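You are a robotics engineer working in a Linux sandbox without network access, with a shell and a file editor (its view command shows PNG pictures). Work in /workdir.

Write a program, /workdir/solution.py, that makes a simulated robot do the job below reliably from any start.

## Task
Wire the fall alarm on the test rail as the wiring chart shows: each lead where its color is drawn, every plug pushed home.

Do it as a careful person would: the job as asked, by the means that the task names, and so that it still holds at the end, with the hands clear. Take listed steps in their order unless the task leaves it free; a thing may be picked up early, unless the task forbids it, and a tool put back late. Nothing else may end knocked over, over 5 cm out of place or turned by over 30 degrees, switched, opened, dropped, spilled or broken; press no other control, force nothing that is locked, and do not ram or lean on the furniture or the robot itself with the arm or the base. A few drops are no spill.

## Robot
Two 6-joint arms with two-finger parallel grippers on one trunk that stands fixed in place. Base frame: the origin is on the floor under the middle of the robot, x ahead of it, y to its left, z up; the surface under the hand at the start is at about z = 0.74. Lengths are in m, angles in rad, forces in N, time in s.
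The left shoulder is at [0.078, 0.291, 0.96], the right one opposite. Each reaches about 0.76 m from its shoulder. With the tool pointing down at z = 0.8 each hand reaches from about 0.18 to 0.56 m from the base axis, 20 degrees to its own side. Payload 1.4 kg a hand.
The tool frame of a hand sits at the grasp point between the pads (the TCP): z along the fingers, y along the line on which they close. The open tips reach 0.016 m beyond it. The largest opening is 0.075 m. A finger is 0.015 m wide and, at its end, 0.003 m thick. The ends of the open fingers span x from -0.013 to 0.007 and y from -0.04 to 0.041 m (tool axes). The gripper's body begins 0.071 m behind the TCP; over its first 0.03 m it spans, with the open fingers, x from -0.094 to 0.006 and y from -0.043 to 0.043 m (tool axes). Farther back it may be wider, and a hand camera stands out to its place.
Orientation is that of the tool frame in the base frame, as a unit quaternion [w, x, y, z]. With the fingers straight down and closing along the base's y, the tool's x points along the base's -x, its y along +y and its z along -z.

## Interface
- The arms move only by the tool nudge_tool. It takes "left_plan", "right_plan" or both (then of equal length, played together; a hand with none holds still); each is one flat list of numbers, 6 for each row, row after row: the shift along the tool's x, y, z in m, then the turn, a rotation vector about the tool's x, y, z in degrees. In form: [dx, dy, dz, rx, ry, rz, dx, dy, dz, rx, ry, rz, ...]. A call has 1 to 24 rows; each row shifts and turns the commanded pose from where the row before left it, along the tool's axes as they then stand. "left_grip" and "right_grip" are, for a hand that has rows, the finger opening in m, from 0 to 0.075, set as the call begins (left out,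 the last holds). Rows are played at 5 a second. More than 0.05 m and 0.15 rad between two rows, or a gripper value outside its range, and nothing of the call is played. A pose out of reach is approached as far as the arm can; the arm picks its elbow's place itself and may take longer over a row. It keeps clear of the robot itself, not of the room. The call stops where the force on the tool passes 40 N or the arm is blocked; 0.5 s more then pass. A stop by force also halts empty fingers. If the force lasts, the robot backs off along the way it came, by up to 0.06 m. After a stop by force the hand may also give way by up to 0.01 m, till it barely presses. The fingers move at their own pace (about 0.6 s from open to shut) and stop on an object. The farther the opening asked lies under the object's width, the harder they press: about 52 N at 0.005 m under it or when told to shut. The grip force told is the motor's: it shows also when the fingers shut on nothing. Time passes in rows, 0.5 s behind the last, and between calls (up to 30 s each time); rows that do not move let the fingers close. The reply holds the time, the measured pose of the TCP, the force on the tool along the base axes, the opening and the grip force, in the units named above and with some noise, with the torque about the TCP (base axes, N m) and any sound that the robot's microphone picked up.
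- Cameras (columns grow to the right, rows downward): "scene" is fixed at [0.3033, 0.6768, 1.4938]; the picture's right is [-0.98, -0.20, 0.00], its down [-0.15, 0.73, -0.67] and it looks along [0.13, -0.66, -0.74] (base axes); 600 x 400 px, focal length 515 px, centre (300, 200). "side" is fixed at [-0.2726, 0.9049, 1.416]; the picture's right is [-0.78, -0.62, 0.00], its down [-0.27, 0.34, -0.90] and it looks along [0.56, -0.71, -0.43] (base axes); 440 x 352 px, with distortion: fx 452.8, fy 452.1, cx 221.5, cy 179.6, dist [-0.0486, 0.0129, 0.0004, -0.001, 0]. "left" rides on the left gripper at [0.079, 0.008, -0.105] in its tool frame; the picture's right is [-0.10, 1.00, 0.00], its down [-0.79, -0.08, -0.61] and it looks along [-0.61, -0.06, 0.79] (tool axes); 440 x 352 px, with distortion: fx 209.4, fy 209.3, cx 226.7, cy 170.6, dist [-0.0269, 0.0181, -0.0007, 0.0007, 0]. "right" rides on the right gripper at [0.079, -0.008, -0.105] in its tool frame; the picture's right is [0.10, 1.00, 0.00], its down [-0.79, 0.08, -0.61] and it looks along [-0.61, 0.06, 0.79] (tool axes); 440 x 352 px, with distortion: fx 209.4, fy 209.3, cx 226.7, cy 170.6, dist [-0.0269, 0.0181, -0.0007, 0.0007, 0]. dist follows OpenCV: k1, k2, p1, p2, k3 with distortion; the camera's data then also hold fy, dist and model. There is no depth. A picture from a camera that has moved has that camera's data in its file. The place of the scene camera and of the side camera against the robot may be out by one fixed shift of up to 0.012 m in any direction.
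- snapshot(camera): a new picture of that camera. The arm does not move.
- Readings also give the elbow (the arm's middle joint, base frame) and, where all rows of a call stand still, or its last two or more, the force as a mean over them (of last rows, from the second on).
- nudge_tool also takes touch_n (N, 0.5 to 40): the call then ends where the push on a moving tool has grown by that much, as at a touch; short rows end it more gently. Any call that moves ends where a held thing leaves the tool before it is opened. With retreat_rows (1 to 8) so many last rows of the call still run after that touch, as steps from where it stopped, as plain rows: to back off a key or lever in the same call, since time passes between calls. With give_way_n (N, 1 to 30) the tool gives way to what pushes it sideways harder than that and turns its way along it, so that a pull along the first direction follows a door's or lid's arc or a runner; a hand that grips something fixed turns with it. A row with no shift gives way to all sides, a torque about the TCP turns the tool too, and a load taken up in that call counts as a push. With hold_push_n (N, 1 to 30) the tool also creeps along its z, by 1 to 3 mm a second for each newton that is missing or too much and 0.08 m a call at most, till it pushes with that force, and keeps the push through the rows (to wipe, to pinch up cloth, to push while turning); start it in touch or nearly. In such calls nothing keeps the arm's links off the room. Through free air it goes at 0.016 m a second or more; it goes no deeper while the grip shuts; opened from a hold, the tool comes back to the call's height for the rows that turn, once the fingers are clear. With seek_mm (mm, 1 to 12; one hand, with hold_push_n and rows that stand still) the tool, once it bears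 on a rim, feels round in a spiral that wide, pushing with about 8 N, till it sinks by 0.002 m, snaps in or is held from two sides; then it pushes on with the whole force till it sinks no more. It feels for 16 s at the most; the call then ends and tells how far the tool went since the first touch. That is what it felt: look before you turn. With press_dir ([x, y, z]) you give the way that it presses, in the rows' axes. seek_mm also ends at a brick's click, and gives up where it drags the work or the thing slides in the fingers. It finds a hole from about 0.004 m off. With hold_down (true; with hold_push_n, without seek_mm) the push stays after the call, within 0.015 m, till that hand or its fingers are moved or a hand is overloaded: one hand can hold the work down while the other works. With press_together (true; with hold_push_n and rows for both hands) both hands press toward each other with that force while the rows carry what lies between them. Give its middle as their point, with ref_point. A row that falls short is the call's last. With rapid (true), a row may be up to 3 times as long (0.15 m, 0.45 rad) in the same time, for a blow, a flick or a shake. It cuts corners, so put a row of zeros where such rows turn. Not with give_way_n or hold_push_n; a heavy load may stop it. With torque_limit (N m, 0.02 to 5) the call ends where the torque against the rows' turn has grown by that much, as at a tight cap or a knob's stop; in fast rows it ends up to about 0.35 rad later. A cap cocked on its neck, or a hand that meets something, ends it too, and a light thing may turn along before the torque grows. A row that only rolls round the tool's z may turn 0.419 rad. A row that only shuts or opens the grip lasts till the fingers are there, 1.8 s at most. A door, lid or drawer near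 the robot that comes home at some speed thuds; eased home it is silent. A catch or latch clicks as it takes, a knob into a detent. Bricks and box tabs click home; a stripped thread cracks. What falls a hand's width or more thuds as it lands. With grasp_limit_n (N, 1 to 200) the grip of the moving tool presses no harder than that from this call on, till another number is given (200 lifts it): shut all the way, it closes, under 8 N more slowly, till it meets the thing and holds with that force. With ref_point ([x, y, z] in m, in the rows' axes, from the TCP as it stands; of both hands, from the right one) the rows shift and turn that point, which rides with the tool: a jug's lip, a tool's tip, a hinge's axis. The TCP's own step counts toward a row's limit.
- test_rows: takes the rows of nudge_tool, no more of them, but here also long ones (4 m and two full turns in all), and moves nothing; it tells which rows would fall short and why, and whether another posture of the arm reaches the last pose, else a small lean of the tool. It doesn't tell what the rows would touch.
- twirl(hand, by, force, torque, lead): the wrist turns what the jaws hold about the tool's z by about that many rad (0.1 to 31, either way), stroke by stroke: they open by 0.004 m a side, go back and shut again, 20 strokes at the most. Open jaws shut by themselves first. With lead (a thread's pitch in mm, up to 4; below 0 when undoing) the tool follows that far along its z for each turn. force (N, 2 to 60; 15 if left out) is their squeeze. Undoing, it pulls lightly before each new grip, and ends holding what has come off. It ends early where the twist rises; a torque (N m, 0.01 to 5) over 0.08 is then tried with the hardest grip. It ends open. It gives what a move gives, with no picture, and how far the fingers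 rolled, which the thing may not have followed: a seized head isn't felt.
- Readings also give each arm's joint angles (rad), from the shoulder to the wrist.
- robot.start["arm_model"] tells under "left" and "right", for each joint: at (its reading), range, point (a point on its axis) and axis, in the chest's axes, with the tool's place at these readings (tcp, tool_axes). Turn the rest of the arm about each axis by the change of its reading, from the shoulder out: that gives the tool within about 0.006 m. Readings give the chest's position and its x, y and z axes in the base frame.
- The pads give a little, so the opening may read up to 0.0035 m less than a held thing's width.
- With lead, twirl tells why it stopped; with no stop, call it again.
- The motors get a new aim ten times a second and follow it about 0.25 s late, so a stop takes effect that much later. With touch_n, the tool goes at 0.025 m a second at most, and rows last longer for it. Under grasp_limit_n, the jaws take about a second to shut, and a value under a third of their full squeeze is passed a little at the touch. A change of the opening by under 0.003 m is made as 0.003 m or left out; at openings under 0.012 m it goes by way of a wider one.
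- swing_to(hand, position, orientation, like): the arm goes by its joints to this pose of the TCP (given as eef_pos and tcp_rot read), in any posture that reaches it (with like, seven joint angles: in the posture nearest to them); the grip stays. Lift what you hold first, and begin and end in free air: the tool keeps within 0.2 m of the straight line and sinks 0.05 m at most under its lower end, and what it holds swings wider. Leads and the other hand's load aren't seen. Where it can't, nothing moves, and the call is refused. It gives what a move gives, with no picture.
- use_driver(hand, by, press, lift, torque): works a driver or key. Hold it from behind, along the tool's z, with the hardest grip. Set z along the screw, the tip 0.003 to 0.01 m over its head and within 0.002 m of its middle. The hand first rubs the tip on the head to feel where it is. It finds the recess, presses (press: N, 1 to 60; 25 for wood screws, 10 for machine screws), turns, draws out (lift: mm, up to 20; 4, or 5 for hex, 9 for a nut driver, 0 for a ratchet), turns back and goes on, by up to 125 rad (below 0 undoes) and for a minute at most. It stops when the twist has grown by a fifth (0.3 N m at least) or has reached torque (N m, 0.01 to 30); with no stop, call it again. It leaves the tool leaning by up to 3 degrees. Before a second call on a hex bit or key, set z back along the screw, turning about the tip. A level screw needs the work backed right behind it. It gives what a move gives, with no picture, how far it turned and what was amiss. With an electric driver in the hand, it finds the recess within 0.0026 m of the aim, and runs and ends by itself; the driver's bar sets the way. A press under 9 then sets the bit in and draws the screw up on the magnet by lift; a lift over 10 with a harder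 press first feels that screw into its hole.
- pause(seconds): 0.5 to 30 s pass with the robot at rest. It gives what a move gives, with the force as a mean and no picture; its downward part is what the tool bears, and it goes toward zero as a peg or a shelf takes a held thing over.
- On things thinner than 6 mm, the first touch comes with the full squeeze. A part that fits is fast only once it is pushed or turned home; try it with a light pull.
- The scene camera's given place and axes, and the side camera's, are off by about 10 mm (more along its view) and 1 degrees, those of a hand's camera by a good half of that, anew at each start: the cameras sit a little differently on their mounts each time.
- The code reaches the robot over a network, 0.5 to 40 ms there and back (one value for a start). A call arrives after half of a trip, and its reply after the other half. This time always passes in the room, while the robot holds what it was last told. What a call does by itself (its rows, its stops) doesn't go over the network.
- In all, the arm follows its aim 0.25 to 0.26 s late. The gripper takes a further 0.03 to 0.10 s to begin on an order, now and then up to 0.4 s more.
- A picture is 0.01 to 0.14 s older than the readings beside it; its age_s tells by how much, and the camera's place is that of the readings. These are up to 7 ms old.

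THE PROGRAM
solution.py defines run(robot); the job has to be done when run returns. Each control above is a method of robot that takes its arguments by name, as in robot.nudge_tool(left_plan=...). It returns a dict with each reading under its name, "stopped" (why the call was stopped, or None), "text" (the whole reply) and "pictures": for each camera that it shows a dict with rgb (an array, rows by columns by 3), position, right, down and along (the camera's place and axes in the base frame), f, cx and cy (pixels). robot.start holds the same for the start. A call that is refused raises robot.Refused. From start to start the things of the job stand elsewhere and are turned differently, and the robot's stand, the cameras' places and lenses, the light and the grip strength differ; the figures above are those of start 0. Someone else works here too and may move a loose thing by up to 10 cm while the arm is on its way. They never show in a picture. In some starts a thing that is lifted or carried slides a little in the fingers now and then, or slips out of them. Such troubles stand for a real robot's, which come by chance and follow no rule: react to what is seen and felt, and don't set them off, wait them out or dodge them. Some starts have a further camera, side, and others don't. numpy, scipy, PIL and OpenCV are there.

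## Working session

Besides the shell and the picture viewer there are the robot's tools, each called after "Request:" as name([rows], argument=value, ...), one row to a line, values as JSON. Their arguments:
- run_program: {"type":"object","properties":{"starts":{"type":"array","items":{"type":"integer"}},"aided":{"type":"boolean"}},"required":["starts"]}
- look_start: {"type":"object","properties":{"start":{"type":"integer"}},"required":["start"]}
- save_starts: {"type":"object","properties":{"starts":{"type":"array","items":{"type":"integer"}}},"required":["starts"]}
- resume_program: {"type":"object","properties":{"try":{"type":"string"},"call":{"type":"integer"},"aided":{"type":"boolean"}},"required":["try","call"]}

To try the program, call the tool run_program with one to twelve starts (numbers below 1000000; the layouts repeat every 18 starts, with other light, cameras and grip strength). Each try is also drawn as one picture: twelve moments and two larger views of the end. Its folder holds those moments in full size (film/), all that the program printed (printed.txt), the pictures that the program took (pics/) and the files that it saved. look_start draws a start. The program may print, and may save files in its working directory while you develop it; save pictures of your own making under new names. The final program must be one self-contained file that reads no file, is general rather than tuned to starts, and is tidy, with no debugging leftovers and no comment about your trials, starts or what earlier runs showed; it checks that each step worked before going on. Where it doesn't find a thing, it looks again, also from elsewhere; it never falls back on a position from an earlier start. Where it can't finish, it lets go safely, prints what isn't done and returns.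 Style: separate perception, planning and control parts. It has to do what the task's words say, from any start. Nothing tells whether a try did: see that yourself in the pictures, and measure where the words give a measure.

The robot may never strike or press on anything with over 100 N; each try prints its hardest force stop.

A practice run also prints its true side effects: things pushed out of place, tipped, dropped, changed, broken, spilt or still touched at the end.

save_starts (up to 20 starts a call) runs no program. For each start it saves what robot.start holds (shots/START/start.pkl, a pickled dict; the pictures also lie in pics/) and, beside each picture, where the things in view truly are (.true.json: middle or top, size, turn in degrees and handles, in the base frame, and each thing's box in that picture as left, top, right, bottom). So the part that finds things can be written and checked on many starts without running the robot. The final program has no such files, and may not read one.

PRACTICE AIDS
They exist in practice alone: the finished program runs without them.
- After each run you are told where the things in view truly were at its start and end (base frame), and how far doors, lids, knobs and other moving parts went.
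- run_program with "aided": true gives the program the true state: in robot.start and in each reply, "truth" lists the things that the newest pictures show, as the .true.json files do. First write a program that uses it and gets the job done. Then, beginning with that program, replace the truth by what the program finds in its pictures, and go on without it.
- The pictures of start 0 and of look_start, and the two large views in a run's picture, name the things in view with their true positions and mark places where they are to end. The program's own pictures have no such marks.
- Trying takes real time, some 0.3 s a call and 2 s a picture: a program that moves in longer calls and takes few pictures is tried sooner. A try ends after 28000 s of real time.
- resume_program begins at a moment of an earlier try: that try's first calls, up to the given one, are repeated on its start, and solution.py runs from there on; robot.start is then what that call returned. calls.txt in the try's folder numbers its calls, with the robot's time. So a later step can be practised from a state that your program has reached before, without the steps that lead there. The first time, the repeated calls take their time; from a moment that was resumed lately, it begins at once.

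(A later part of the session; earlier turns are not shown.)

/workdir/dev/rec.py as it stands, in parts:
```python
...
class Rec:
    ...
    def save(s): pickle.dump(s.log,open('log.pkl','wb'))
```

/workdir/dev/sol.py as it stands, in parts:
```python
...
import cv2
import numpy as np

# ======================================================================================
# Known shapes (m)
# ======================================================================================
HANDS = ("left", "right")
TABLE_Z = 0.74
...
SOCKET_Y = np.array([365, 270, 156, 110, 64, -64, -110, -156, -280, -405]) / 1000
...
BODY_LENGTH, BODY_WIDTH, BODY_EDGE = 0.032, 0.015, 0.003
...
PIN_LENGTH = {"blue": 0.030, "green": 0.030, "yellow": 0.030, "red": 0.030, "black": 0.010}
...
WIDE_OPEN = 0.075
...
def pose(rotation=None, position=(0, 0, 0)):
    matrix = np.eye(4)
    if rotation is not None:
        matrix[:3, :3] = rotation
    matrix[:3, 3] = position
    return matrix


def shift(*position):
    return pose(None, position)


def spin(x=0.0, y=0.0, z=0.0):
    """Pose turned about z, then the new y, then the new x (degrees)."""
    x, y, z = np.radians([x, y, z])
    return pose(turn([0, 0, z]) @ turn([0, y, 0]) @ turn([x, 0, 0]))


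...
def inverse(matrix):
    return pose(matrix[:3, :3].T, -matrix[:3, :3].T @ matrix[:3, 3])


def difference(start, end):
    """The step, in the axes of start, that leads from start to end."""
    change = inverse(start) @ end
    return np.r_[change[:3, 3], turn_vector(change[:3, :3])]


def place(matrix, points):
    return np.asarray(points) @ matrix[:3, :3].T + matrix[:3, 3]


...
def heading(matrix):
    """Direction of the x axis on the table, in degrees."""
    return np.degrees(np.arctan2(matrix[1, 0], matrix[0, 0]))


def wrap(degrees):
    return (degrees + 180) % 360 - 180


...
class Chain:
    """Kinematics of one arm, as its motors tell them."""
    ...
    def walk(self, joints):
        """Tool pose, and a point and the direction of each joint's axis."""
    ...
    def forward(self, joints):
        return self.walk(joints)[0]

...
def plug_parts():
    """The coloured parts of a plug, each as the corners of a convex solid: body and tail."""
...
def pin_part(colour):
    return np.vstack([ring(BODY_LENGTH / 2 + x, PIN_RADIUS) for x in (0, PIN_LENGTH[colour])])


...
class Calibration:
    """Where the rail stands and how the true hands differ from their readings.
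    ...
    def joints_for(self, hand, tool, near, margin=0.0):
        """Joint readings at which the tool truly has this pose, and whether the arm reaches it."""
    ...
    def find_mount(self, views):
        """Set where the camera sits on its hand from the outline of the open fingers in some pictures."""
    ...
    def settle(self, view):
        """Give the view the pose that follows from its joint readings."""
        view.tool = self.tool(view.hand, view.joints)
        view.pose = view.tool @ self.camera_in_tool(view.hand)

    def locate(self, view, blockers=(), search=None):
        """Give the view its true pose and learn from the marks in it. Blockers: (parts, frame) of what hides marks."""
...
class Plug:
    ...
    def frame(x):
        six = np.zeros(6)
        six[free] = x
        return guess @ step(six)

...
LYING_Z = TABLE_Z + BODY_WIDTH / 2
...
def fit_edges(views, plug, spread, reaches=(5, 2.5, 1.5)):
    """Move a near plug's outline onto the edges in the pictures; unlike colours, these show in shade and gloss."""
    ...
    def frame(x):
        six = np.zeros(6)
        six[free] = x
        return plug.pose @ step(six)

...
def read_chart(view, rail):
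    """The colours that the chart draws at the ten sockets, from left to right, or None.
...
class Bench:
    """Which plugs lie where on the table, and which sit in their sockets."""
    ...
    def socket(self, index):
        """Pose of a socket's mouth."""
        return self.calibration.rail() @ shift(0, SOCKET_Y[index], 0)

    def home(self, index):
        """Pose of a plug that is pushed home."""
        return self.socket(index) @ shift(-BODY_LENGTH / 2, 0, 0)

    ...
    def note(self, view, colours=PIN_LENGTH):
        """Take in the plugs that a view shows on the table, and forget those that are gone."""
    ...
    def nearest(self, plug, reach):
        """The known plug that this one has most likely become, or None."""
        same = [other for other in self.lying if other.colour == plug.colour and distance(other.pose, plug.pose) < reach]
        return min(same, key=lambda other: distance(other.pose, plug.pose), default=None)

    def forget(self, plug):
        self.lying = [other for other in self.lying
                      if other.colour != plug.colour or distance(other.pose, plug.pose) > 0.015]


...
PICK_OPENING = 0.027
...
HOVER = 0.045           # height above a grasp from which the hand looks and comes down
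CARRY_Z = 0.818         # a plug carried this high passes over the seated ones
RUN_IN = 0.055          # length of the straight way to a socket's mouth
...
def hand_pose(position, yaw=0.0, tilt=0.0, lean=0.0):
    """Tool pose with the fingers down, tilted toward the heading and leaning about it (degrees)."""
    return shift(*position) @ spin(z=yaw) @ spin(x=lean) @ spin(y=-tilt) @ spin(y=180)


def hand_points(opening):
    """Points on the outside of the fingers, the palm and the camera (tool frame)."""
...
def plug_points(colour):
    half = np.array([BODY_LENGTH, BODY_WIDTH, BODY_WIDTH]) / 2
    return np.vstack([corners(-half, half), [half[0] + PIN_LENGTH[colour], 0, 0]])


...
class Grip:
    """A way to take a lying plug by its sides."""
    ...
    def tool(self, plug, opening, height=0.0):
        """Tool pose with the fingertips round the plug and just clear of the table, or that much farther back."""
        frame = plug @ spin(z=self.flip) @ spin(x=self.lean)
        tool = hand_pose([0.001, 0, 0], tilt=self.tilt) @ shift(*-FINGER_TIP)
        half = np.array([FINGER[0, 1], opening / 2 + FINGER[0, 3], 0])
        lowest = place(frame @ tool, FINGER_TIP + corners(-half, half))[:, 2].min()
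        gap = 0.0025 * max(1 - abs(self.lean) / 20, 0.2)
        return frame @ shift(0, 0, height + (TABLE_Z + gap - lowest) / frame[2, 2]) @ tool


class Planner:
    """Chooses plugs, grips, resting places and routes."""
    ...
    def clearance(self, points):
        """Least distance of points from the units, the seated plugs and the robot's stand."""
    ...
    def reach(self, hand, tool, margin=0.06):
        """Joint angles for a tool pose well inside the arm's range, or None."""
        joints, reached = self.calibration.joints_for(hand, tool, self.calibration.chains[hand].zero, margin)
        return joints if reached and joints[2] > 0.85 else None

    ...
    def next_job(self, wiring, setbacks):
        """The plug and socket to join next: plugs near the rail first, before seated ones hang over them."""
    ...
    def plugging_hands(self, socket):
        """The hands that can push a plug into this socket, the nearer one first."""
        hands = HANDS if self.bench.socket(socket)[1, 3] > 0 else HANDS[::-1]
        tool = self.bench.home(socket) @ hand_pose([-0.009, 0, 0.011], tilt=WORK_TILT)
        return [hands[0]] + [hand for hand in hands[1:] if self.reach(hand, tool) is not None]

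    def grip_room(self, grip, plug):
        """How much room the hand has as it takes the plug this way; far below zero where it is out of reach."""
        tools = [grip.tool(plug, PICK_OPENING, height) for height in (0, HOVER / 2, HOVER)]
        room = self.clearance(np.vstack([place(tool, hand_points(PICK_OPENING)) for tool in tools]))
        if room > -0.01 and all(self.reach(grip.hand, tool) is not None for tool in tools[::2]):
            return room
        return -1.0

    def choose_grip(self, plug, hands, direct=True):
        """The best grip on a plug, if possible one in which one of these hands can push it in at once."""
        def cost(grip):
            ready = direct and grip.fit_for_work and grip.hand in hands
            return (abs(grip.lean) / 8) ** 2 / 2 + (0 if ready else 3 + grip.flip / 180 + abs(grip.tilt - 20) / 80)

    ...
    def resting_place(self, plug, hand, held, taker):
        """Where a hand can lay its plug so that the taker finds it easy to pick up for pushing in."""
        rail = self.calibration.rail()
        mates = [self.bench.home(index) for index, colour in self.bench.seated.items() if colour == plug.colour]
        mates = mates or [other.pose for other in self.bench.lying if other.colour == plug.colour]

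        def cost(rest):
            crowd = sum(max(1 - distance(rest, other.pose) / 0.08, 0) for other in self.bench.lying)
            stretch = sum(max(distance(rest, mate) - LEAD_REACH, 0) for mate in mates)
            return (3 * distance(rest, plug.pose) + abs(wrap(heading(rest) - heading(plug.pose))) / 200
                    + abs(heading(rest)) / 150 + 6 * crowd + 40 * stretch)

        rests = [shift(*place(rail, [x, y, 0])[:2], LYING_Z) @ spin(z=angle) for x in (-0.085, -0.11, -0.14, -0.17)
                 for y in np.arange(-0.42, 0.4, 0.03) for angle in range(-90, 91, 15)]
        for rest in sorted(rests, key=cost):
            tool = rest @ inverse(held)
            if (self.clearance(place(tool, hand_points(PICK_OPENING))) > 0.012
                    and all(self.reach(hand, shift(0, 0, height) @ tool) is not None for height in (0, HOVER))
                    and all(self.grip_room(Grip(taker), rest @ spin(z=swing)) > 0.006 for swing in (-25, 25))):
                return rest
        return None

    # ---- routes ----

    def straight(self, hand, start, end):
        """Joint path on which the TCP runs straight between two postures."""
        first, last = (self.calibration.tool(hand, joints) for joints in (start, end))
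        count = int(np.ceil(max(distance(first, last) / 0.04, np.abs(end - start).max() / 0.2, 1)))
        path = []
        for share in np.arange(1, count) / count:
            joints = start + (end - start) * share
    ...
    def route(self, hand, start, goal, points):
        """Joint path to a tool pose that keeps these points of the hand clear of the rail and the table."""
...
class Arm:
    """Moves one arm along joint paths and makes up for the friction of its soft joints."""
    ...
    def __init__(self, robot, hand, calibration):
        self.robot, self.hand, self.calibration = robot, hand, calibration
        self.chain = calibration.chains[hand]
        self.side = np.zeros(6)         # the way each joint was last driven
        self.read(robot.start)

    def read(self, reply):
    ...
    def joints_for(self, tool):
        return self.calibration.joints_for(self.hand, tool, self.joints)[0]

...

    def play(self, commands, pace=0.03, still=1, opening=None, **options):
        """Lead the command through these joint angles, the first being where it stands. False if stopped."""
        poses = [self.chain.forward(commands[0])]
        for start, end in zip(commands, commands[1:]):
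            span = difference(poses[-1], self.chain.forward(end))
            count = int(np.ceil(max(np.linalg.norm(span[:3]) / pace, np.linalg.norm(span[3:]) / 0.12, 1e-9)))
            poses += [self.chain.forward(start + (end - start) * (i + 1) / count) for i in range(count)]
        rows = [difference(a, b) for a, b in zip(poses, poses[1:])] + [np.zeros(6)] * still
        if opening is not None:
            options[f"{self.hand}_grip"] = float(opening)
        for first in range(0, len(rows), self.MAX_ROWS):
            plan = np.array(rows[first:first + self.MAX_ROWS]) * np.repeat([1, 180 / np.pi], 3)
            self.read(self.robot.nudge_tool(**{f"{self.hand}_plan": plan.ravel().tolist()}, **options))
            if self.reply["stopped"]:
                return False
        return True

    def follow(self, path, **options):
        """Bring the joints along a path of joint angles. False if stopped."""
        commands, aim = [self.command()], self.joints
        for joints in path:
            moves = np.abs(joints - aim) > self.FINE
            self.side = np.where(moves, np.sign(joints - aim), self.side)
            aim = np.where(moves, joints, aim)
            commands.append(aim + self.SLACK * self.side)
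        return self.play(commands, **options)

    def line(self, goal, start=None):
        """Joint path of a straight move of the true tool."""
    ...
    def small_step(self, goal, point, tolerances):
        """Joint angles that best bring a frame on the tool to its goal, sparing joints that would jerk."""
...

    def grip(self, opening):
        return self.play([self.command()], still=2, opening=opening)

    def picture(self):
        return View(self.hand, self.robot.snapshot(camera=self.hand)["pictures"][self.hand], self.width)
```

```bash
cd /workdir; python3 - <<'E'
s=open('/workdir/src/p6_control.py').read()
a=s.index('    def play('); b=s.index('    def follow(')
s=s[:a]+'''    def rows(self, start, end, pace):
        """The rows that lead the command from one set of joint angles to another."""
        for count in itertools.count(1):
            poses = [self.chain.forward(start + (end - start) * i / count) for i in range(count + 1)]
            rows = np.array([difference(a, b) for a, b in zip(poses, poses[1:])])
            if np.linalg.norm(rows[:, :3], axis=1).max() < pace and np.linalg.norm(rows[:, 3:], axis=1).max() < 0.14:
                return list(rows)

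    def play(self, commands, pace=0.04, still=1, opening=None):
        """Lead the command through these joint angles, the first being where it stands. False if stopped."""
        rows = [row for pair in zip(commands, commands[1:]) for row in self.rows(*pair, pace)] + [np.zeros(6)] * still
        grip = {} if opening is None else {f"{self.hand}_grip": float(opening)}
        for first in range(0, len(rows), self.MAX_ROWS):
            plan = np.array(rows[first:first + self.MAX_ROWS]) * np.repeat([1, 180 / np.pi], 3)
            self.read(self.robot.nudge_tool(**{f"{self.hand}_plan": plan.ravel().tolist()}, **grip))
            self.snapped |= any(sound in str(self.reply.get("heard")) for sound in ("snap", "click"))
            if self.reply.get("heard"): log("   heard", self.reply["heard"])  #DBG
            if self.reply["stopped"]:
                log("   STOP", self.hand, self.reply["stopped"], self.force)  #DBG
                self.side = np.zeros(6)
                return False
        return True

'''+s[b:]
s=s.replace("        self.read(robot.start)\n","        self.snapped = False            # whether a catch has been heard to take\n        self.read(robot.start)\n")
s=s.replace('''["pictures"][self.hand], self.width)''','''["pictures"][self.hand], self.joints, self.width)''')
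s=s.replace('''    def grip(self, opening):''','''    def bracing(self, joints, point, force):
        """How far the joints' command must lead for the tool to press with this force at a point."""
        tool, points, axes = self.chain.walk(joints)
        return np.cross(axes, place(tool, point) - points) @ force / self.STIFFNESS

    def grip(self, opening):''')
open('/workdir/src/p6_control.py','w').write(s)

s=open('/workdir/src/p5_planning.py').read()
s=s.replace('''        frame = plug @ spin(z=self.flip) @ spin(x=self.lean)
''','''        frame = upright(plug) @ spin(z=self.flip) @ spin(x=self.lean)
''').replace('''        return frame @ shift(0, 0, height + (TABLE_Z + gap - lowest) / frame[2, 2]) @ tool''','''        return frame @ shift(0, 0, height + (plug[2, 3] - BODY_WIDTH / 2 + gap - lowest) / frame[2, 2]) @ tool''')
s=s.replace("3 + grip.flip / 180","3 + grip.flip / 60")
s=s.replace('''    def grip_room(''','''    def can_push(self, hand, held, socket):
        """Whether a hand can push the plug home as it now holds it."""
        tool = self.bench.home(socket) @ inverse(held.pose)
        return (held.pose[2, 0] > 0 and self.reach(hand, tool, 0.03) is not None
                and self.clearance(place(tool, hand_points(BODY_WIDTH))) > 0.001
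                and place(tool, hand_points(BODY_WIDTH))[:, 2].min() > TABLE_Z + 0.005)

    def grip_room(''')
a=s.index("        for rest in sorted(rests, key=cost):"); b=s.index("    # ---- routes")
s=s[:a]+'''        second_best = None
        for rest in sorted(rests, key=cost)[:600]:
            tool = rest @ inverse(held)
            if (self.clearance(place(tool, hand_points(PICK_OPENING))) > 0.012
                    and all(self.reach(hand, shift(0, 0, height) @ tool) is not None for height in (0, HOVER))):
                if all(self.grip_room(Grip(taker), rest @ spin(z=swing)) > 0.006 for swing in (-25, 25)):
                    return rest
                if second_best is None:
                    second_best = rest
        return second_best

'''+s[b:]
s=s.replace("for angle in range(-90, 91, 15)]","for angle in range(-180, 180, 15)]")
open('/workdir/src/p5_planning.py','w').write(s)

s=open('/workdir/src/p1_geometry.py').read()
s=s.replace('''def wrap(degrees):''','''def upright(matrix):
    """The same place and x axis, with the y axis level."""
    return shift(*matrix[:3, 3]) @ spin(z=heading(matrix), y=-np.degrees(np.arcsin(matrix[2, 0])))


def wrap(degrees):''')
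s=s.replace('''import numpy as np
''','''import numpy as np
S = np.r_[[1e3] * 3, [57.3] * 3]  #DBG
def log(*a): pass  #DBG
''',1)
open('/workdir/src/p1_geometry.py','w').write(s)
E
cat >> src/p3_chart.py <<'E'


# ---- a plug in the fingers -----------------------------------------------------------

def between_pads(plug):
    """A plug's pose in the tool frame once the pads have squared it up."""
    along, across = plug[:3, 0] * [1, 0, 1], [0, np.sign(plug[1, 1]), 0]
    along /= np.linalg.norm(along)
    return pose(np.c_[along, across, np.cross(along, across)], plug[:3, 3] * [1, 0, 1])


def measure_held(view, held):
    """The held plug in the tool frame, sought near where it was."""
    spread = [0.002, 0.0005, 0.002, 0.02, 0.04, 0.01]
    best = fit_edges([view], Plug(held.colour, view.tool @ between_pads(held.pose)), spread)
    return Plug(held.colour, inverse(view.tool) @ best.pose, best.misfit)
E
cat > src/p7_job.py <<'E'


# ======================================================================================
# The job
# ======================================================================================

class Failure(Exception):
    """A step did not work; the text says why."""


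class Job:
    """Finds the rail, the chart and the plugs, and then joins one plug after the other to its socket."""

    SIDE = {"left": 1, "right": -1}
    PARKED = (0.27, 0.42, 1.0, 0)
    # Places of the TCP (x, y to the hand's own side, z, tilt) from which the table and the rail are seen.
    LOOKOUTS = [(0.34, 0.15, 0.93, 25), (0.34, 0.04, 0.93, 25), (0.29, 0.10, 0.92, 0),
                (0.29, 0.33, 0.92, 0), (0.34, 0.32, 0.93, 25)]
    WIDE_SEARCH = dict(reach=(0.14, 0.04), depths=np.arange(-0.07, 0.071, 0.01), rolls=(-4, -2, 0, 2, 4),
                       yaws=(-8, -4, 0, 4, 8))
    NARROW_SEARCH = dict(reach=(0.02, 0.02), depths=(-0.01, 0, 0.01), rolls=(-1.5, 0, 1.5), yaws=(0,))
    # Where the pin aims, beside and above the socket's middle, on each try.
    AIMS = np.array([[0, 0], [0, 0], [0, 2], [0, -2], [2, 0], [-2, 0]]) / 1000

    def __init__(self, robot):
        self.calibration = Calibration(robot.start, {hand: Chain(robot.start, hand) for hand in HANDS})
        self.arms = {hand: Arm(robot, hand, self.calibration) for hand in HANDS}
        self.bench = Bench(self.calibration)
        self.planner = Planner(self.calibration, self.bench)
        self.wiring = None
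        self.parked = set()
        self.setbacks = Counter()

    # ---- moving and looking ----

    def lookout(self, hand, x, y, z, tilt):
        return hand_pose([x, self.SIDE[hand] * y, z], tilt=tilt)

    def travel(self, arm, goal, held=None, opening=None):
        """Go to a tool pose through free air."""
        points = hand_points(max(arm.width, opening or 0))
        if held:
            points = np.vstack([points, place(held.pose, plug_points(held.colour))])
        for _ in range(2):
            if arm.follow(self.planner.route(arm.hand, arm.joints, goal, points), opening=opening):
                return
        raise Failure(f"the {arm.hand} arm is blocked")

    def park(self, hand):
        if hand not in self.parked:
            self.travel(self.arms[hand], self.lookout(hand, *self.PARKED))
            self.parked.add(hand)

    def use(self, hand):
        """The arm of this hand, with the other one out of its way."""
        self.park(HANDS[1 - HANDS.index(hand)])
        self.parked.discard(hand)
        return self.arms[hand]

    def look(self, arm, held=None):
        view, blockers = arm.picture(), self.bench.blockers()
        if held:
            blockers.append((plug_parts() + [pin_part(held.colour)], arm.tool() @ held.pose))
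        before = arm.tool()  #DBG
        self.calibration.locate(view, blockers)
        log("   look", arm.hand, len(view.marks), difference(before, arm.tool()) * S)  #DBG
        return view

    # ---- getting to know the bench ----

    def survey(self):
        """Gauge both arms on the rail, read the chart and find the plugs."""
        views = []
        for hand in HANDS:
            arm, own = self.use(hand), []
            for lookout in self.LOOKOUTS:
                arm.follow(arm.line(self.lookout(hand, *lookout)), opening=WIDE_OPEN)
                own.append(arm.picture())
            self.calibration.find_mount(own)
            located = 0
            for view in sorted(own, key=lambda view: -view.read_pose[0, 2]):
                search = (self.WIDE_SEARCH, self.NARROW_SEARCH, self.NARROW_SEARCH, None)[min(located, 3)]
                located += self.calibration.locate(view, search=search)
            log("survey", hand, [len(view.marks) for view in own], self.calibration.state[:4] * 1000)  #DBG
            if located < 2:
                raise Failure(f"the {hand} hand's camera does not find the rail")
            self.wiring = self.wiring or self.find_wiring(arm)
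            views += own
        if not self.wiring:
            raise Failure("the wiring chart cannot be read")
        for view in views:
            self.calibration.settle(view)
            self.bench.note(view)

    def find_wiring(self, arm):
        rail = self.calibration.rail()
        for y, z, tilt in ((0.12, 1.02, 46), (0.03, 1.0, 52), (0.2, 1.04, 42)):
            self.travel(arm, self.lookout(arm.hand, rail[0, 3] - 0.08, y, z, tilt))
            wiring = read_chart(self.look(arm), rail)
            log("chart", wiring)  #DBG
            if wiring:
                return wiring
        return None

    def search_table(self):
        """Look over the table until a plug that is still to be joined shows."""
        for hand in sorted(HANDS, key=lambda hand: hand in self.parked):
            for lookout in self.LOOKOUTS:
                arm = self.use(hand)
                self.travel(arm, self.lookout(hand, *lookout), opening=WIDE_OPEN)
                self.bench.note(self.look(arm))
                if self.planner.next_job(self.wiring, self.setbacks):
                    return

    # ---- picking up and laying down ----

    def pick_up(self, plug, grip):
        """Take a lying plug and lift it; gives it in the tool frame."""
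        arm, views = self.use(grip.hand), []
        self.travel(arm, grip.tool(plug.pose, PICK_OPENING, HOVER), opening=PICK_OPENING)
        views.append(self.look(arm))
        self.bench.note(views[0])
        planned, plug = plug, self.bench.nearest(plug, 0.015)
        if plug is None or abs(wrap(heading(plug.pose) - heading(planned.pose))) > 12:
            raise Failure("the plug is no longer where it was")
        guess = plug
        for height, pace in ((0.02, 0.01), (0, 0.004), (None, None)):
            for view in views:
                self.calibration.settle(view)
            plug = fit_edges(views, guess, [0.004, 0.004, 0.003 if len(views) > 1 else 0, 0.03, 0.02, 0.1])
            goal = grip.tool(plug.pose, PICK_OPENING)
            log("   lying", difference(guess.pose, plug.pose) * S, "z %.1f misfit %.2f" % ((plug.pose[2, 3] - LYING_Z) * 1e3, plug.misfit), "hand off", (inverse(plug.pose) @ arm.tool() - inverse(plug.pose) @ goal)[:3, 3] * 1e3)  #DBG
            if height is not None:
                arm.follow(arm.line(grip.tool(plug.pose, PICK_OPENING, height)), pace=pace)
                views.append(self.look(arm))
        closed = grip.tool(plug.pose, BODY_WIDTH)
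        if arm.tool()[2, 3] > closed[2, 3] + 0.0015:
            arm.follow(arm.line(shift(0, 0, max(closed[2, 3] - arm.tool()[2, 3], -0.004)) @ arm.tool()), still=0)
        held = Plug(plug.colour, between_pads(inverse(arm.tool()) @ plug.pose))
        arm.grip(0)
        self.bench.forget(plug)
        log("   closed %.4f" % arm.width, held.pose[:3, 3] * 1e3)  #DBG
        if not self.holds(arm):
            arm.grip(PICK_OPENING)
            arm.follow(arm.line(grip.tool(plug.pose, PICK_OPENING, HOVER)))
            self.bench.note(self.look(arm))
            raise Failure("the fingers did not close on the plug")
        arm.follow(arm.line(grip.tool(plug.pose, PICK_OPENING, CARRY_Z - LYING_Z)), pace=0.02)
        return self.check_held(arm, held)

    @staticmethod
    def holds(arm):
        return BODY_WIDTH - 0.003 < arm.width < BODY_WIDTH + 0.0015

    def check_held(self, arm, held):
        """Measure the plug in the fingers anew."""
        view = self.look(arm, held)
        if not self.holds(arm):
            raise Failure("the plug has slipped out")
        measured = measure_held(view, held)
        log("   held", difference(held.pose, measured.pose) * S, "misfit %.2f width %.4f" % (measured.misfit, arm.width))  #DBG
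        return measured

    def lay_down(self, arm, held, origin, taker):
        """Put the plug where the taker can pick it up well."""
        rest = self.planner.resting_place(origin, arm.hand, held.pose, taker)
        if rest is None:
            rest = origin.pose
        log("  lay down at", place(inverse(self.calibration.rail()), rest[:3, 3]) * 1e3, heading(rest))  #DBG
        self.travel(arm, shift(0, 0, CARRY_Z - LYING_Z) @ rest @ inverse(held.pose), held)
        held = self.check_held(arm, held)
        tool = rest @ inverse(held.pose)
        lowest = place(tool, hand_points(PICK_OPENING))[:, 2].min()
        tool = shift(0, 0, max(TABLE_Z + 0.002 - lowest, 0.001)) @ tool
        arm.follow(arm.line(shift(0, 0, 0.015) @ tool), pace=0.015, still=0)
        arm.follow(arm.line(tool), pace=0.004)
        arm.grip(PICK_OPENING)
        arm.follow(arm.line(shift(0, 0, HOVER + 0.015) @ tool), pace=0.02)
        self.bench.lying.append(Plug(held.colour, rest, 0.1, 0.2))
        self.bench.note(self.look(arm))

    # ---- plugging in ----

    def plug_in(self, arm, held, socket):
        """Carry the plug to its socket, push it home and let go."""
        for attempt, aim in enumerate(self.AIMS):
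            def mouth(depth):
                return self.bench.socket(socket) @ shift(depth, *aim)

            if attempt == 0:
                above = shift(0, 0, CARRY_Z - mouth(0)[2, 3]) @ mouth(-RUN_IN)
                self.travel(arm, above @ inverse(tip_of(held)), held)
                held = self.check_held(arm, held)
            arm.follow(arm.line(mouth(-RUN_IN) @ inverse(tip_of(held))), pace=0.02, still=0)
            arm.follow(arm.line(mouth(-0.028) @ inverse(tip_of(held))), pace=0.012)
            log("   at -28", difference(mouth(0), arm.tool() @ tip_of(held)) * S)  #DBG
            for depth, look in ((-0.021, True), (-0.015, False), (-0.010, False), (-0.006, True), (-0.003, False)):
                if look:
                    held = self.check_held(arm, held)
                tolerances = np.r_[0.003, 0.0007, 0.0007, np.radians([3, 1, 1])]
                arm.follow([arm.small_step(mouth(depth), tip_of(held), tolerances)], still=0)
                log("   at", depth, difference(mouth(0), arm.tool() @ tip_of(held)) * S, arm.side)  #DBG
            if self.push(arm, held, mouth):
                break
            self.check_held(arm, held)  #DBG
        else:
            raise Failure("the plug does not go in")
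        self.check_held(arm, held)  #DBG
        self.bench.seated[socket] = held.colour
        arm.grip(PICK_OPENING)
        arm.follow(arm.line(shift(-0.012, 0, 0.045) @ arm.tool()), pace=0.02)
        self.bench.note(self.look(arm))

    def push(self, arm, held, mouth):
        """Feed the pin in, pressing harder whenever it stalls. True once the plug has snapped home."""
        tip, direction = tip_of(held), mouth(0)[:3, 0]
        command = arm.command()
        lag, force, arm.snapped = command - arm.joints, 0, False
        depth = difference(mouth(0), arm.tool() @ tip)[0]
        while force < 40 and not arm.snapped:
            joints = arm.joints_for(mouth(depth + 0.003) @ inverse(tip))
            peak, steady = (joints + lag + arm.bracing(joints, held.pose[:3, 3], direction * newtons)
                            for newtons in (force, min(force, 9)))
            moved = arm.play([command, peak] + ([peak, peak, steady] if force > 9 else []))
            command = steady if moved else arm.joints
            before, depth = depth, difference(mouth(0), arm.tool() @ tip)[0]
            log("   push", force, difference(mouth(0), arm.tool() @ tip) * S, arm.force)  #DBG
            if depth - before < 0.0012:
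                force += 3
            if force > 12 and depth < 0.003:
                break
        arm.play([command, arm.command()])
        return arm.snapped

    # ---- the whole ----

    def join(self, plug, socket):
        """One step toward getting this plug into this socket."""
        hands = self.planner.plugging_hands(socket)
        grip = self.planner.choose_grip(plug, hands)
        log("JOIN", plug.colour, socket, place(inverse(self.calibration.rail()), plug.pose[:3, 3]) * 1e3, "%.0f" % heading(plug.pose), grip, "t=%.0f" % max(arm.reply["clock"] for arm in self.arms.values()))  #DBG
        if grip is None:
            self.bench.forget(plug)
            raise Failure("the plug is out of reach")
        held, arm = self.pick_up(plug, grip), self.arms[grip.hand]
        if grip.hand in hands and self.planner.can_push(grip.hand, held, socket):
            self.plug_in(arm, held, socket)
        else:
            self.lay_down(arm, held, plug, hands[0])

    def work(self):
        self.survey()
        for _ in range(30):
            if len(self.bench.seated) == len(SOCKET_Y):
                break
            if not self.planner.next_job(self.wiring, self.setbacks):
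                self.search_table()
            job = self.planner.next_job(self.wiring, self.setbacks)
            if job is None:
                raise Failure("a plug cannot be found")
            try:
                self.join(*job)
            except Failure as failure:
                log("FAILURE", failure)  #DBG
                self.setbacks[job[0].colour] += 1
                self.arms[HANDS[0] if HANDS[1] in self.parked else HANDS[1]].grip(PICK_OPENING)


def run(robot):
    job = Job(robot)
    try:
        job.work()
    except Failure as failure:
        print("Not done:", failure)
    for hand in HANDS:
        job.park(hand)
    print("seated", sorted(job.bench.seated), dict(job.setbacks), "t=%.0f" % max(arm.reply["clock"] for arm in job.arms.values()))  #DBG
E
cat >> src/p3_chart.py <<'E'


def tip_of(plug):
    return plug.pose @ shift(BODY_LENGTH / 2 + PIN_LENGTH[plug.colour], 0, 0)
E
cat > dev/devmain.py <<'E'


# ---- dev only ----
import sys as _sys, traceback as _tb, pickle as _pk
_sys.path.insert(0,'/workdir/dev')
_run=run
def run(robot):
    from rec import Rec
    np.set_printoptions(suppress=True,linewidth=220,precision=1)
    f=open('log.txt','w'); robot=Rec(robot)
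    def _log(*a): print('%d'%(len(robot.log)-1),*a,file=f,flush=True)
    globals()['log']=_log
    try: _run(robot)
    except Exception: _tb.print_exc()
    robot.save()
E
cat > dev/build.sh <<'E'
#!/bin/bash
# build.sh [dev|final]: dev -> solution.py with logging; final -> solution.py without
cd /workdir; cat src/p*.py > dev/sol.py
if [ "$1" = dev ]; then cat dev/sol.py dev/devmain.py > solution.py; fi
if [ "$1" = final ]; then grep -v '#DBG$' dev/sol.py | sed 's/except Failure as failure:  #KEEP/except Failure:/' > solution.py; fi
python3 -m pyflakes dev/sol.py 2>/dev/null; python3 -m py_compile dev/sol.py
E
./dev/build.sh dev
```

```text
(no output)
```

Request:
run_program(starts=[0])

```text
start 0: the program ran to its end; ended at 737 s after 565 calls; force stops 5, the hardest at 41 N; side effects: none; picture: runs/009_start0/film.png
truly, at the start (base frame, m): blue lead middle [0.247, 0.218, 0.743]; blue plug middle [0.348, 0.132, 0.747], turned -141.0 degrees; blue plug middle [0.309, 0.1, 0.747], turned -141.0 degrees; green lead middle [0.463, 0.295, 0.743]; green plug middle [0.497, 0.166, 0.747], turned -176.0 degrees; green plug middle [0.447, 0.163, 0.747], turned -176.0 degrees; yellow lead middle [0.303, -0.139, 0.743]; yellow plug middle [0.302, -0.006, 0.747], turned -10.0 degrees; yellow plug middle [0.351, -0.015, 0.747], turned -10.0 degrees; red lead middle [0.474, 0.102, 0.743]; red plug middle [0.492, -0.015, 0.747], turned 159.0 degrees; red plug middle [0.446, 0.003, 0.747], turned 159.0 degrees; black lead middle [0.483, -0.235, 0.743]; black plug middle [0.461, -0.113, 0.747], turned -1.0 degrees; black plug middle [0.511, -0.115, 0.747], turned -1.0 degrees
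truly, at the end (base frame, m): blue lead middle [0.435, 0.305, 0.778]; blue plug middle [0.53, 0.181, 0.78], turned -90.0 degrees; blue plug middle [0.53, 0.39, 0.78], turned -90.0 degrees; green lead middle [0.408, 0.223, 0.76]; green plug middle [0.53, 0.295, 0.78], turned -90.0 degrees; green plug middle [0.53, 0.135, 0.78], turned -90.0 degrees; yellow lead middle [0.412, -0.004, 0.758]; yellow plug middle [0.53, 0.089, 0.78], turned -90.0 degrees; yellow plug middle [0.53, -0.039, 0.78], turned -90.0 degrees; red lead middle [0.421, -0.149, 0.768]; red plug middle [0.53, -0.255, 0.78], turned 90.0 degrees; red plug middle [0.53, -0.085, 0.78], turned -90.0 degrees; black lead middle [0.419, -0.255, 0.761]; black plug middle [0.52, -0.131, 0.781], turned -90.0 degrees; black plug middle [0.52, -0.38, 0.78], turned -91.0 degrees
seated [0, 1, 2, 3, 4, 5, 6, 7, 8, 9] {'yellow': 5, 'blue': 1} t=737
```

```bash
cd /workdir; grep -v ' look \| push \|  at ' runs/009_start0/log.txt | cut -c1-170
```

```text
11 survey left [25, 18, 4, 4, 19] [532.3  19.3 779.5 -10.3]
13 chart ('blue', 'green', 'blue', 'green', 'yellow', 'yellow', 'red', 'black', 'red', 'black')
24 survey right [19, 23, 7, 0, 16] [534.5  20.7 779.5  -5.6]
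24 JOIN green 1 [-37.8 155.7 -32. ] -86 Grip(hand='left', tilt=40, lean=12, flip=0) t=31
27    lying [-1.6 -2.1  0.   1.3  2.8 -1. ] z 0.0 misfit 0.49 hand off [-2.4 -4.3 46.9]
29    lying [ 8.9 -1.4 -6.6  3.4 -1.4  0.2] z -6.6 misfit 0.31 hand off [-6.9 -2.6 27.9]
31    lying [ 8.3 -1.3 -6.3  2.4 -1.6 -0.3] z -6.3 misfit 0.35 hand off [0.9 1.5 2.1]
33    closed 0.0143 [ 3.1 -0.  16.2]
35    held [-1.  -0.4  1.9 -0.2 -0.4 -0.1] misfit 0.13 width 0.0143
37    held [-0.1  0.1  0.   0.4  0.5  0.1] misfit 0.28 width 0.0143
40    held [ 0.7 -0.1 -1.4  0.1 -6.7  0.1] misfit 0.31 width 0.0143
44    held [ 1.4 -0.1  0.7 -0.4  5.   0. ] misfit 0.15 width 0.0143
60    STOP left stopped in row 8 (left hand): the arm was blocked; the commanded pose is now the measured one [-1.5 -1.   1.4]
61    STOP left stopped in row 9 (left hand): the arm was blocked; the commanded pose is now the measured one [ 1.2 -1.3 -3. ]
62    STOP left stopped in row 9 (left hand): the arm was blocked; the commanded pose is now the measured one [ 1.8 -0.6 -3.4]
63    STOP left stopped in row 9 (left hand): the arm was blocked; the commanded pose is now the measured one [ 2.3 -0.6 -4.1]
64    STOP left stopped in row 9 (left hand): the arm was blocked; the commanded pose is now the measured one [ 4.1 -0.2 -5.4]
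65    heard snap
65    STOP left stopped in row 9 (left hand): the arm was blocked; the commanded pose is now the measured one [ 6.7 -1.1 -7.7]
67    held [ 1.1 -0.2 -0.5  0.1  0.   0.1] misfit 0.46 width 0.0141
70 JOIN black 9 [ -22.5 -142.7  -31.9] 88 Grip(hand='right', tilt=40, lean=-22, flip=0) t=99
73    lying [-2.7  2.5  0.   0.9  1.1  6. ] z 0.0 misfit 0.40 hand off [ 2.9  8.9 48. ]
75    lying [ 8.9  2.4 -7.5  1.3 -3.5  1.2] z -7.5 misfit 0.10 hand off [-8.   8.4 27.9]
77    lying [ 6.4  2.5 -5.5  1.8 -1.2  1.1] z -5.5 misfit 0.15 hand off [ 2.  -3.8  2.3]
79    closed 0.0143 [ 5.6  0.  15.2]
81    held [-1.4  0.   0.3 -0.3 -0.3  0.3] misfit 0.19 width 0.0141
83    held [ 0.4  0.  -0.3 -0.   0.2 -0.2] misfit 0.22 width 0.0141
86    held [ 0.9  0.2 -0.2  0.2 -0.2  0.2] misfit 0.09 width 0.0139
90    held [ 0.2  0.1  0.  -0.  -0.3  0. ] misfit 0.10 width 0.0139
103    heard snap
105    held [ 0.4  0.  -0.1  0.3 -0.4  0.1] misfit 0.35 width 0.0139
108 JOIN red 8 [-38.3 -22.  -31.9] -114 Grip(hand='right', tilt=20, lean=-6, flip=180) t=143
110    lying [ 2.4  0.1  0.   3.3 -0.1 -1.1] z 0.0 misfit 0.12 hand off [-10.  -10.4  51.7]
112    lying [ 4.2 -0.5  2.   3.2 -1.5 -1.5] z 2.0 misfit 0.23 hand off [ 0.1  3.9 19.8]
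114    lying [ 4.8 -0.8  2.8  1.3 -2.1 -1.4] z 2.8 misfit 0.43 hand off [ 0.8 -0.8 -2.8]
115    closed 0.0144 [-1.5 -0.  11.3]
117    held [-1.5  0.2  0.1  0.3  0.3  0. ] misfit 0.25 width 0.0143
117   lay down at [-140.  -180.   -31.8] -45.0
119    held [-0.6 -0.1 -0.4 -0.1  0.7 -0. ] misfit 0.21 width 0.0143
124 JOIN green 3 [-86.  159.6 -31.8] -87 Grip(hand='left', tilt=40, lean=0, flip=0) t=165
127    lying [0.1 0.1 0.  0.2 0.4 0. ] z 0.0 misfit 0.24 hand off [-13.    4.9  45.6]
129    lying [ 4.9 -0.3 -2.2 -0.  -2.   0.5] z -2.2 misfit 0.08 hand off [-2.2  1.5 24.9]
131    lying [ 2.8 -1.8 -1.2 -0.1 -1.1 -0.2] z -1.2 misfit 0.16 hand off [ 1.6 -0.3  0.1]
132    closed 0.0141 [ 1.4  0.  13.5]
134    held [ 0.4 -0.2 -0.2 -0.1 -0.9  0.1] misfit 0.30 width 0.0141
136    held [-0.7 -0.1  0.2 -0.2  0.3 -0.1] misfit 0.12 width 0.0143
139    held [ 0.4 -0.  -0.1  0.3 -0.2  0.2] misfit 0.23 width 0.0141
143    held [ 1.  -0.1 -0.6  0.3 -0.6 -0.2] misfit 0.25 width 0.0141
163    STOP left stopped in row 6 (left hand): the arm was blocked; the commanded pose is now the measured one [-0.7 -1.8  0.3]
164    STOP left stopped in row 9 (left hand): the arm was blocked; the commanded pose is now the measured one [-0.4 -0.8 -2.5]
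165    STOP left stopped in row 9 (left hand): the arm was blocked; the commanded pose is now the measured one [ 1.9 -2.1 -3.5]
166    STOP left stopped in row 9 (left hand): the arm was blocked; the commanded pose is now the measured one [ 1.6 -1.5 -2.8]
167    heard snap
167    STOP left stopped in row 9 (left hand): the arm was blocked; the commanded pose is now the measured one [ 5.1 -1.4 -5.8]
169    held [ 0.1 -0.1 -0.  -0.5 -0.2  0.2] misfit 0.48 width 0.0139
172 JOIN red 6 [-113.3  -31.1  -31.9] -37 Grip(hand='right', tilt=40, lean=0, flip=0) t=231
175    lying [3.1 0.2 0.  1.6 0.1 1.2] z 0.0 misfit 0.19 hand off [-6.2  4.  43. ]
177    lying [ 4.8  0.5 -1.   1.4 -1.   1.5] z -1.0 misfit 0.20 hand off [ 0.5  3.4 24.7]
179    lying [ 5.5 -0.1 -0.9  1.  -1.2  1. ] z -0.9 misfit 0.20 hand off [ 0.2 -0.7  0.3]
180    closed 0.0143 [ 0.3  0.  14.6]
182    held [-0.1  0.2  0.   0.3 -0.4 -0.2] misfit 0.30 width 0.0141
184    held [-1.   0.   0.3 -0.5  0.4  0.1] misfit 0.20 width 0.0141
187    held [ 0.7  0.1 -0.4  0.5  0.1  0.1] misfit 0.17 width 0.0141
191    held [-0.1 -0.1  0.2 -0.1  0.8 -0.1] misfit 0.15 width 0.0141
209    heard snap
211    held [-0.  -0.  -0.1 -0.1 -0.1  0.1] misfit 0.45 width 0.0139
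214 JOIN black 7 [ -91.2 -254.8  -31.9] 36 Grip(hand='right', tilt=40, lean=0, flip=0) t=282
216    lying [ 0.6  0.   0.  -0.4  0.3 -0.2] z 0.0 misfit 0.07 hand off [-1.7  1.8 45.5]
218    lying [ 5.2  0.8 -2.4  0.3 -2.3 -0.2] z -2.4 misfit 0.08 hand off [ 0.1  0.7 27.7]
220    lying [ 4.2  0.6 -2.3 -0.3 -2.1 -0.4] z -2.3 misfit 0.08 hand off [0.4 0.  0.5]
221    closed 0.0141 [ 0.7 -0.  14.7]
223    held [-0.9  0.3 -0.  -0.1  0.6 -0.1] misfit 0.13 width 0.0141
225    held [-0.7 -0.1  0.1  0.1  0.3  0. ] misfit 0.20 width 0.0141
228    held [-0.4  0.   0.2 -0.2 -0.   0.1] misfit 0.24 width 0.0141
232    held [-0.3 -0.   0.1 -0.1 -0.   0. ] misfit 0.19 width 0.0141
244    heard snap
246    held [-0.2  0.   0.1  0.4 -0.1  0. ] misfit 0.45 width 0.0139
249 JOIN yellow 5 [-184.1  -77.3  -31.9] -110 Grip(hand='left', tilt=40, lean=0, flip=0) t=317
253 FAILURE the plug is no longer where it was
254 JOIN blue 2 [-192.8  115.1  -31.9] -51 Grip(hand='left', tilt=40, lean=0, flip=0) t=328
256    lying [0.6 0.2 0.  0.1 0.5 0.5] z 0.0 misfit 0.26 hand off [ 1.9 -1.8 42.5]
258    lying [ 5.6  0.5 -2.5 -0.3 -2.1  1.8] z -2.5 misfit 0.26 hand off [-3.1  1.2 24.8]
260    lying [ 3.2  1.  -1.3  0.2 -1.3  1.6] z -1.3 misfit 0.43 hand off [-0.3 -1.3 -0. ]
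261    closed 0.0141 [ 0.   0.  14.7]
263    held [-0.2 -0.4 -0.2 -0.1  1.3  0.2] misfit 0.31 width 0.0141
265    held [ 0.1 -0.   0.1  0.2 -0.7 -0.2] misfit 0.12 width 0.0139
268    held [ 0.6  0.1 -0.1  0.5 -0.4  0.1] misfit 0.16 width 0.0139
272    held [ 0.5 -0.  -0.2 -0.8  0.  -0.1] misfit 0.29 width 0.0139
290    heard snap
292    held [ 0.2 -0.1 -0.2  0.5 -0.3 -0. ] misfit 0.46 width 0.0139
295 JOIN red 8 [-198.6 -182.4  -31.9] -39 Grip(hand='right', tilt=40, lean=0, flip=0) t=372
298    lying [ 1.1  0.2  0.   0.2  0.2 -0.3] z 0.0 misfit 0.09 hand off [  2.8 -13.3  45.5]
300    lying [ 4.3  0.3 -1.6 -0.6 -1.1 -0.9] z -1.6 misfit 0.10 hand off [ 0.2 -0.6 23.1]
302    lying [ 3.4  0.2 -1.1  0.2 -0.5 -0.5] z -1.1 misfit 0.14 hand off [0.3 2.4 0.4]
303    closed 0.0141 [ 0.4 -0.  14.7]
305    held [-1.1  0.3  0.1  0.1 -0.4 -0.2] misfit 0.31 width 0.0141
307    held [-0.6  0.   0.1 -0.4  0.4  0.1] misfit 0.16 width 0.0141
310    held [-0.2 -0.   0.2  0.  -0.4  0. ] misfit 0.17 width 0.0141
314    held [ 0.  -0.  -0.9  0.5 -3.9  0. ] misfit 0.23 width 0.0141
327    STOP right stopped in row 7 (right hand): the arm was blocked; the commanded pose is now the measured one [-2.   0.2  1.9]
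328    STOP right stopped in row 9 (right hand): the arm was blocked; the commanded pose is now the measured one [ 1.7  0.4 -3.6]
329    STOP right stopped in row 8 (right hand): the arm was blocked; the commanded pose is now the measured one [ 1.5  0.3 -6.5]
330    STOP right stopped in row 9 (right hand): the arm was blocked; the commanded pose is now the measured one [ 3.   1.3 -5.5]
331    STOP right stopped in row 9 (right hand): the arm was blocked; the commanded pose is now the measured one [ 2.7  0.6 -6.3]
332    STOP right stopped in row 9 (right hand): the arm was blocked; the commanded pose is now the measured one [ 3.6  1.1 -6.6]
333    STOP right stopped in row 9 (right hand): the arm was blocked; the commanded pose is now the measured one [ 1.4  1.  -5.2]
334    STOP right stopped in row 9 (right hand): the arm was blocked; the commanded pose is now the measured one [ 5.2  1.6 -8. ]
335    STOP right stopped in row 9 (right hand): the arm was blocked; the commanded pose is now the measured one [  8.8   0.9 -10.8]
336    heard snap
336    STOP right stopped in row 9 (right hand): the arm was blocked; the commanded pose is now the measured one [ 4.   1.4 -6.1]
338    held [-0.  -0.1  0.1 -0.1  0.4  0.1] misfit 0.44 width 0.0141
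341 JOIN yellow 5 [-184.6  -76.7  -31.9] 69 Grip(hand='right', tilt=40, lean=0, flip=0) t=436
343 FAILURE the plug is no longer where it was
344 JOIN blue 0 [-233.1   85.3  -31.9] -51 Grip(hand='left', tilt=40, lean=-6, flip=0) t=441
347 FAILURE the plug is no longer where it was
348 JOIN yellow 5 [-150.1 -128.1  -31.9] 43 Grip(hand='right', tilt=40, lean=0, flip=0) t=450
351    lying [-3.6  0.5  0.   2.1 -1.   3.7] z 0.0 misfit 0.49 hand off [-6.5 -1.1 42.8]
353    lying [-0.9  0.3 -1.4  1.3 -1.9 -1.7] z -1.4 misfit 0.44 hand off [-0.3  1.9 22.5]
355    lying [-3.9  0.7  0.2  0.5 -0.8 -2.6] z 0.2 misfit 0.48 hand off [ 2.5 -1.5 -0.6]
356    closed 0.0154 [ 1.9  0.  12.4]
358    held [ 0.8 -0.2  0.8 -0.1  1.5 -0.1] misfit 0.34 width 0.0145
359    heard thud
359    STOP right stopped in row 6 (right hand): the held thing left the tool; the commanded pose is now the measured one [-2.4 -0.5  0.8]
361 FAILURE the plug has slipped out
362 JOIN blue 0 [-232.3   80.7  -31.8] -79 Grip(hand='left', tilt=40, lean=0, flip=0) t=470
365    lying [ 0.7  0.2  0.  -0.  -0.4  0.6] z 0.0 misfit 0.24 hand off [-1.   7.3 44.8]
367    lying [ 4.2 -0.2 -1.9  0.6 -1.9  1.7] z -1.9 misfit 0.11 hand off [-2.6  2.  22.5]
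369    lying [ 2.6 -0.3 -1.   0.7 -1.4  1.4] z -1.0 misfit 0.14 hand off [ 0.1 -0.4  0.2]
370    closed 0.0143 [ 0.3  0.  14.6]
372    held [ 0.1 -0.6  0.2  0.1 -0.7  0. ] misfit 0.25 width 0.0141
374    held [-0.9  0.   0.9 -0.2 -3.  -0. ] misfit 0.38 width 0.0139
377    held [ 2.   0.1 -1.5  0.4  3.1  0. ] misfit 0.15 width 0.0139
381    held [-0.6  0.   0.2 -0.6  0.1  0.2] misfit 0.25 width 0.0139
393    STOP left stopped in row 7 (left hand): the arm was blocked; the commanded pose is now the measured one [-0.9  0.8  0.1]
394    STOP left stopped in row 9 (left hand): the arm was blocked; the commanded pose is now the measured one [-1.3 -0.2 -0.3]
395    STOP left stopped in row 10 (left hand): the arm was blocked; the commanded pose is now the measured one [-0.4  0.1 -0.5]
396    STOP left stopped in row 9 (left hand): the arm was blocked; the commanded pose is now the measured one [ 0.4 -0.8 -0.5]
397    STOP left stopped in row 9 (left hand): the arm was blocked; the commanded pose is now the measured one [ 2.5  1.5 -4.2]
398    STOP left stopped in row 9 (left hand): the arm was blocked; the commanded pose is now the measured one [ 4.3  0.7 -5.8]
399    STOP left stopped in row 9 (left hand): the arm was blocked; the commanded pose is now the measured one [ 6.3  0.9 -8.6]
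400    STOP left stopped in row 9 (left hand): the arm was blocked; the commanded pose is now the measured one [ 5.   0.7 -6.9]
401    STOP left stopped in row 9 (left hand): the arm was blocked; the commanded pose is now the measured one [ 5.8  0.6 -8.2]
402    STOP left stopped in row 9 (left hand): the arm was blocked; the commanded pose is now the measured one [ 2.5 -0.3 -5.5]
404    held [ 0.2 -0.  -0.5  0.2  2.8 -0.1] misfit 0.28 width 0.0141
407    held [ 0.8 -0.1 -0.9  0.4  5.7 -0.1] misfit 0.36 width 0.0141
411    held [-0.2 -0.1  0.3  0.7 -1.4 -0.2] misfit 0.38 width 0.0141
430    STOP left stopped in row 7 (left hand): the arm was blocked; the commanded pose is now the measured one [ 1.2 -0.2 -1.6]
431    STOP left stopped in row 9 (left hand): the arm was blocked; the commanded pose is now the measured one [ 2.8  0.6 -3.9]
432    STOP left stopped in row 9 (left hand): the arm was blocked; the commanded pose is now the measured one [ 3.4  0.1 -3.9]
433    STOP left stopped in row 9 (left hand): the arm was blocked; the commanded pose is now the measured one [ 6.3  1.1 -8.1]
434    STOP left stopped in row 9 (left hand): the arm was blocked; the commanded pose is now the measured one [ 3.2  0.6 -5.7]
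435    STOP left stopped in row 9 (left hand): the arm was blocked; the commanded pose is now the measured one [  8.1   1.2 -11.9]
436    STOP left stopped in row 9 (left hand): the arm was blocked; the commanded pose is now the measured one [ 7.5  2.2 -7.8]
438    held [ 0.2  0.1 -0.4 -0.5  1.9  0.2] misfit 0.15 width 0.0139
441    held [ 1.1  0.1 -0.9 -0.9  5.9 -0. ] misfit 0.14 width 0.0141
445    held [-1.1 -0.1  0.1 -0.1  0.7  0.2] misfit 0.00 width 0.0141
466    heard snap
468    held [-1.1 -0.  -0.3  0.   2.6  0.1] misfit 0.00 width 0.0139
471 JOIN yellow 5 [-239.4  -55.6  -31.8] -92 Grip(hand='left', tilt=40, lean=0, flip=0) t=615
473 FAILURE the plug is no longer where it was
474 JOIN yellow 5 [-121.8 -130.4  -31.8] 34 Grip(hand='right', tilt=40, lean=0, flip=0) t=620
477    lying [-0.3 -0.2  0.   2.3  0.   3.1] z 0.0 misfit 0.35 hand off [-3.4 -8.  42.6]
479    lying [ 2.3  0.3 -1.1  4.1 -1.6  2.2] z -1.1 misfit 0.31 hand off [ 0.6  1.  23.5]
481    lying [ 0.6  0.1 -0.1  3.6 -1.8  1.4] z -0.1 misfit 0.33 hand off [2.8 0.1 0.6]
482    closed 0.0143 [ 2.6 -0.  13.2]
484    held [ 1.3  0.1 -0.8 -0.   1.   0.1] misfit 0.29 width 0.0143
486    held [-0.3  0.   0.2 -0.3 -0.7  0. ] misfit 0.12 width 0.0143
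489    held [ 1.8  0.2 -0.5  0.3 -0.5  0. ] misfit 0.18 width 0.0143
493    held [ 1.   0.1 -0.2 -0.1  0.5 -0.1] misfit 0.17 width 0.0141
508    STOP right stopped in row 7 (right hand): the arm was blocked; the commanded pose is now the measured one [-0.6  0.  -1.4]
509    STOP right stopped in row 9 (right hand): the arm was blocked; the commanded pose is now the measured one [-0.6  0.8  0.3]
510    STOP right stopped in row 9 (right hand): the arm was blocked; the commanded pose is now the measured one [ 0.2  0.1 -0.6]
511    STOP right stopped in row 9 (right hand): the arm was blocked; the commanded pose is now the measured one [-1.1  1.3 -0.5]
512    STOP right stopped in row 9 (right hand): the force on the tool passed its limit at 40 N (the readings are from after the stop); the commanded pose is now the meas
513    STOP right stopped in row 9 (right hand): the force on the tool passed its limit at 40 N (the readings are from after the stop); the commanded pose is now the meas
514    STOP right stopped in row 8 (right hand): the force on the tool passed its limit at 41 N (the readings are from after the stop); the commanded pose is now the meas
515    STOP right stopped in row 9 (right hand): the force on the tool passed its limit at 41 N (the readings are from after the stop); the commanded pose is now the meas
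516    STOP right stopped in row 9 (right hand): the force on the tool passed its limit at 41 N (the readings are from after the stop); the commanded pose is now the meas
517    heard snap
517    STOP right stopped in row 9 (right hand): the arm was blocked; the commanded pose is now the measured one [ 0.8  1.4 -5.4]
519    held [ 0.2  0.  -1.2  0.4 -0.9 -0. ] misfit 0.42 width 0.0141
522 JOIN yellow 4 [-238.4  -49.8  -31.8] 80 Grip(hand='right', tilt=40, lean=0, flip=0) t=688
524 FAILURE the plug is no longer where it was
525 JOIN yellow 4 [-237.1  -38.7  -31.8] 94 Grip(hand='right', tilt=40, lean=0, flip=0) t=693
527    lying [ 0.6 -0.1  0.  -0.1 -0.6 -0.8] z 0.0 misfit 0.28 hand off [ 3.4  2.5 46.9]
529    lying [ 1.   0.3 -0.   2.1 -0.5 -0.7] z -0.0 misfit 0.18 hand off [ 0.9 -1.2 20.9]
531    lying [-0.3  0.4  0.8  1.5 -0.1 -0.5] z 0.8 misfit 0.32 hand off [ 2.4  1.  -0.3]
532    closed 0.0141 [ 1.8 -0.  12.7]
534    held [ 0.8  0.1  0.2  0.1 -1.5 -0.1] misfit 0.21 width 0.0141
536    held [ 1.   0.  -0.5 -0.   0.2  0.1] misfit 0.17 width 0.0141
539    held [ 0.7  0.1 -0.2  0.2  0.2 -0.1] misfit 0.31 width 0.0141
543    held [ 0.9  0.  -0.3 -0.   0.3 -0. ] misfit 0.19 width 0.0141
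559    heard snap
561    held [ 1.3 -0.  -0.4  0.2 -0.6  0.1] misfit 0.53 width 0.0141
```

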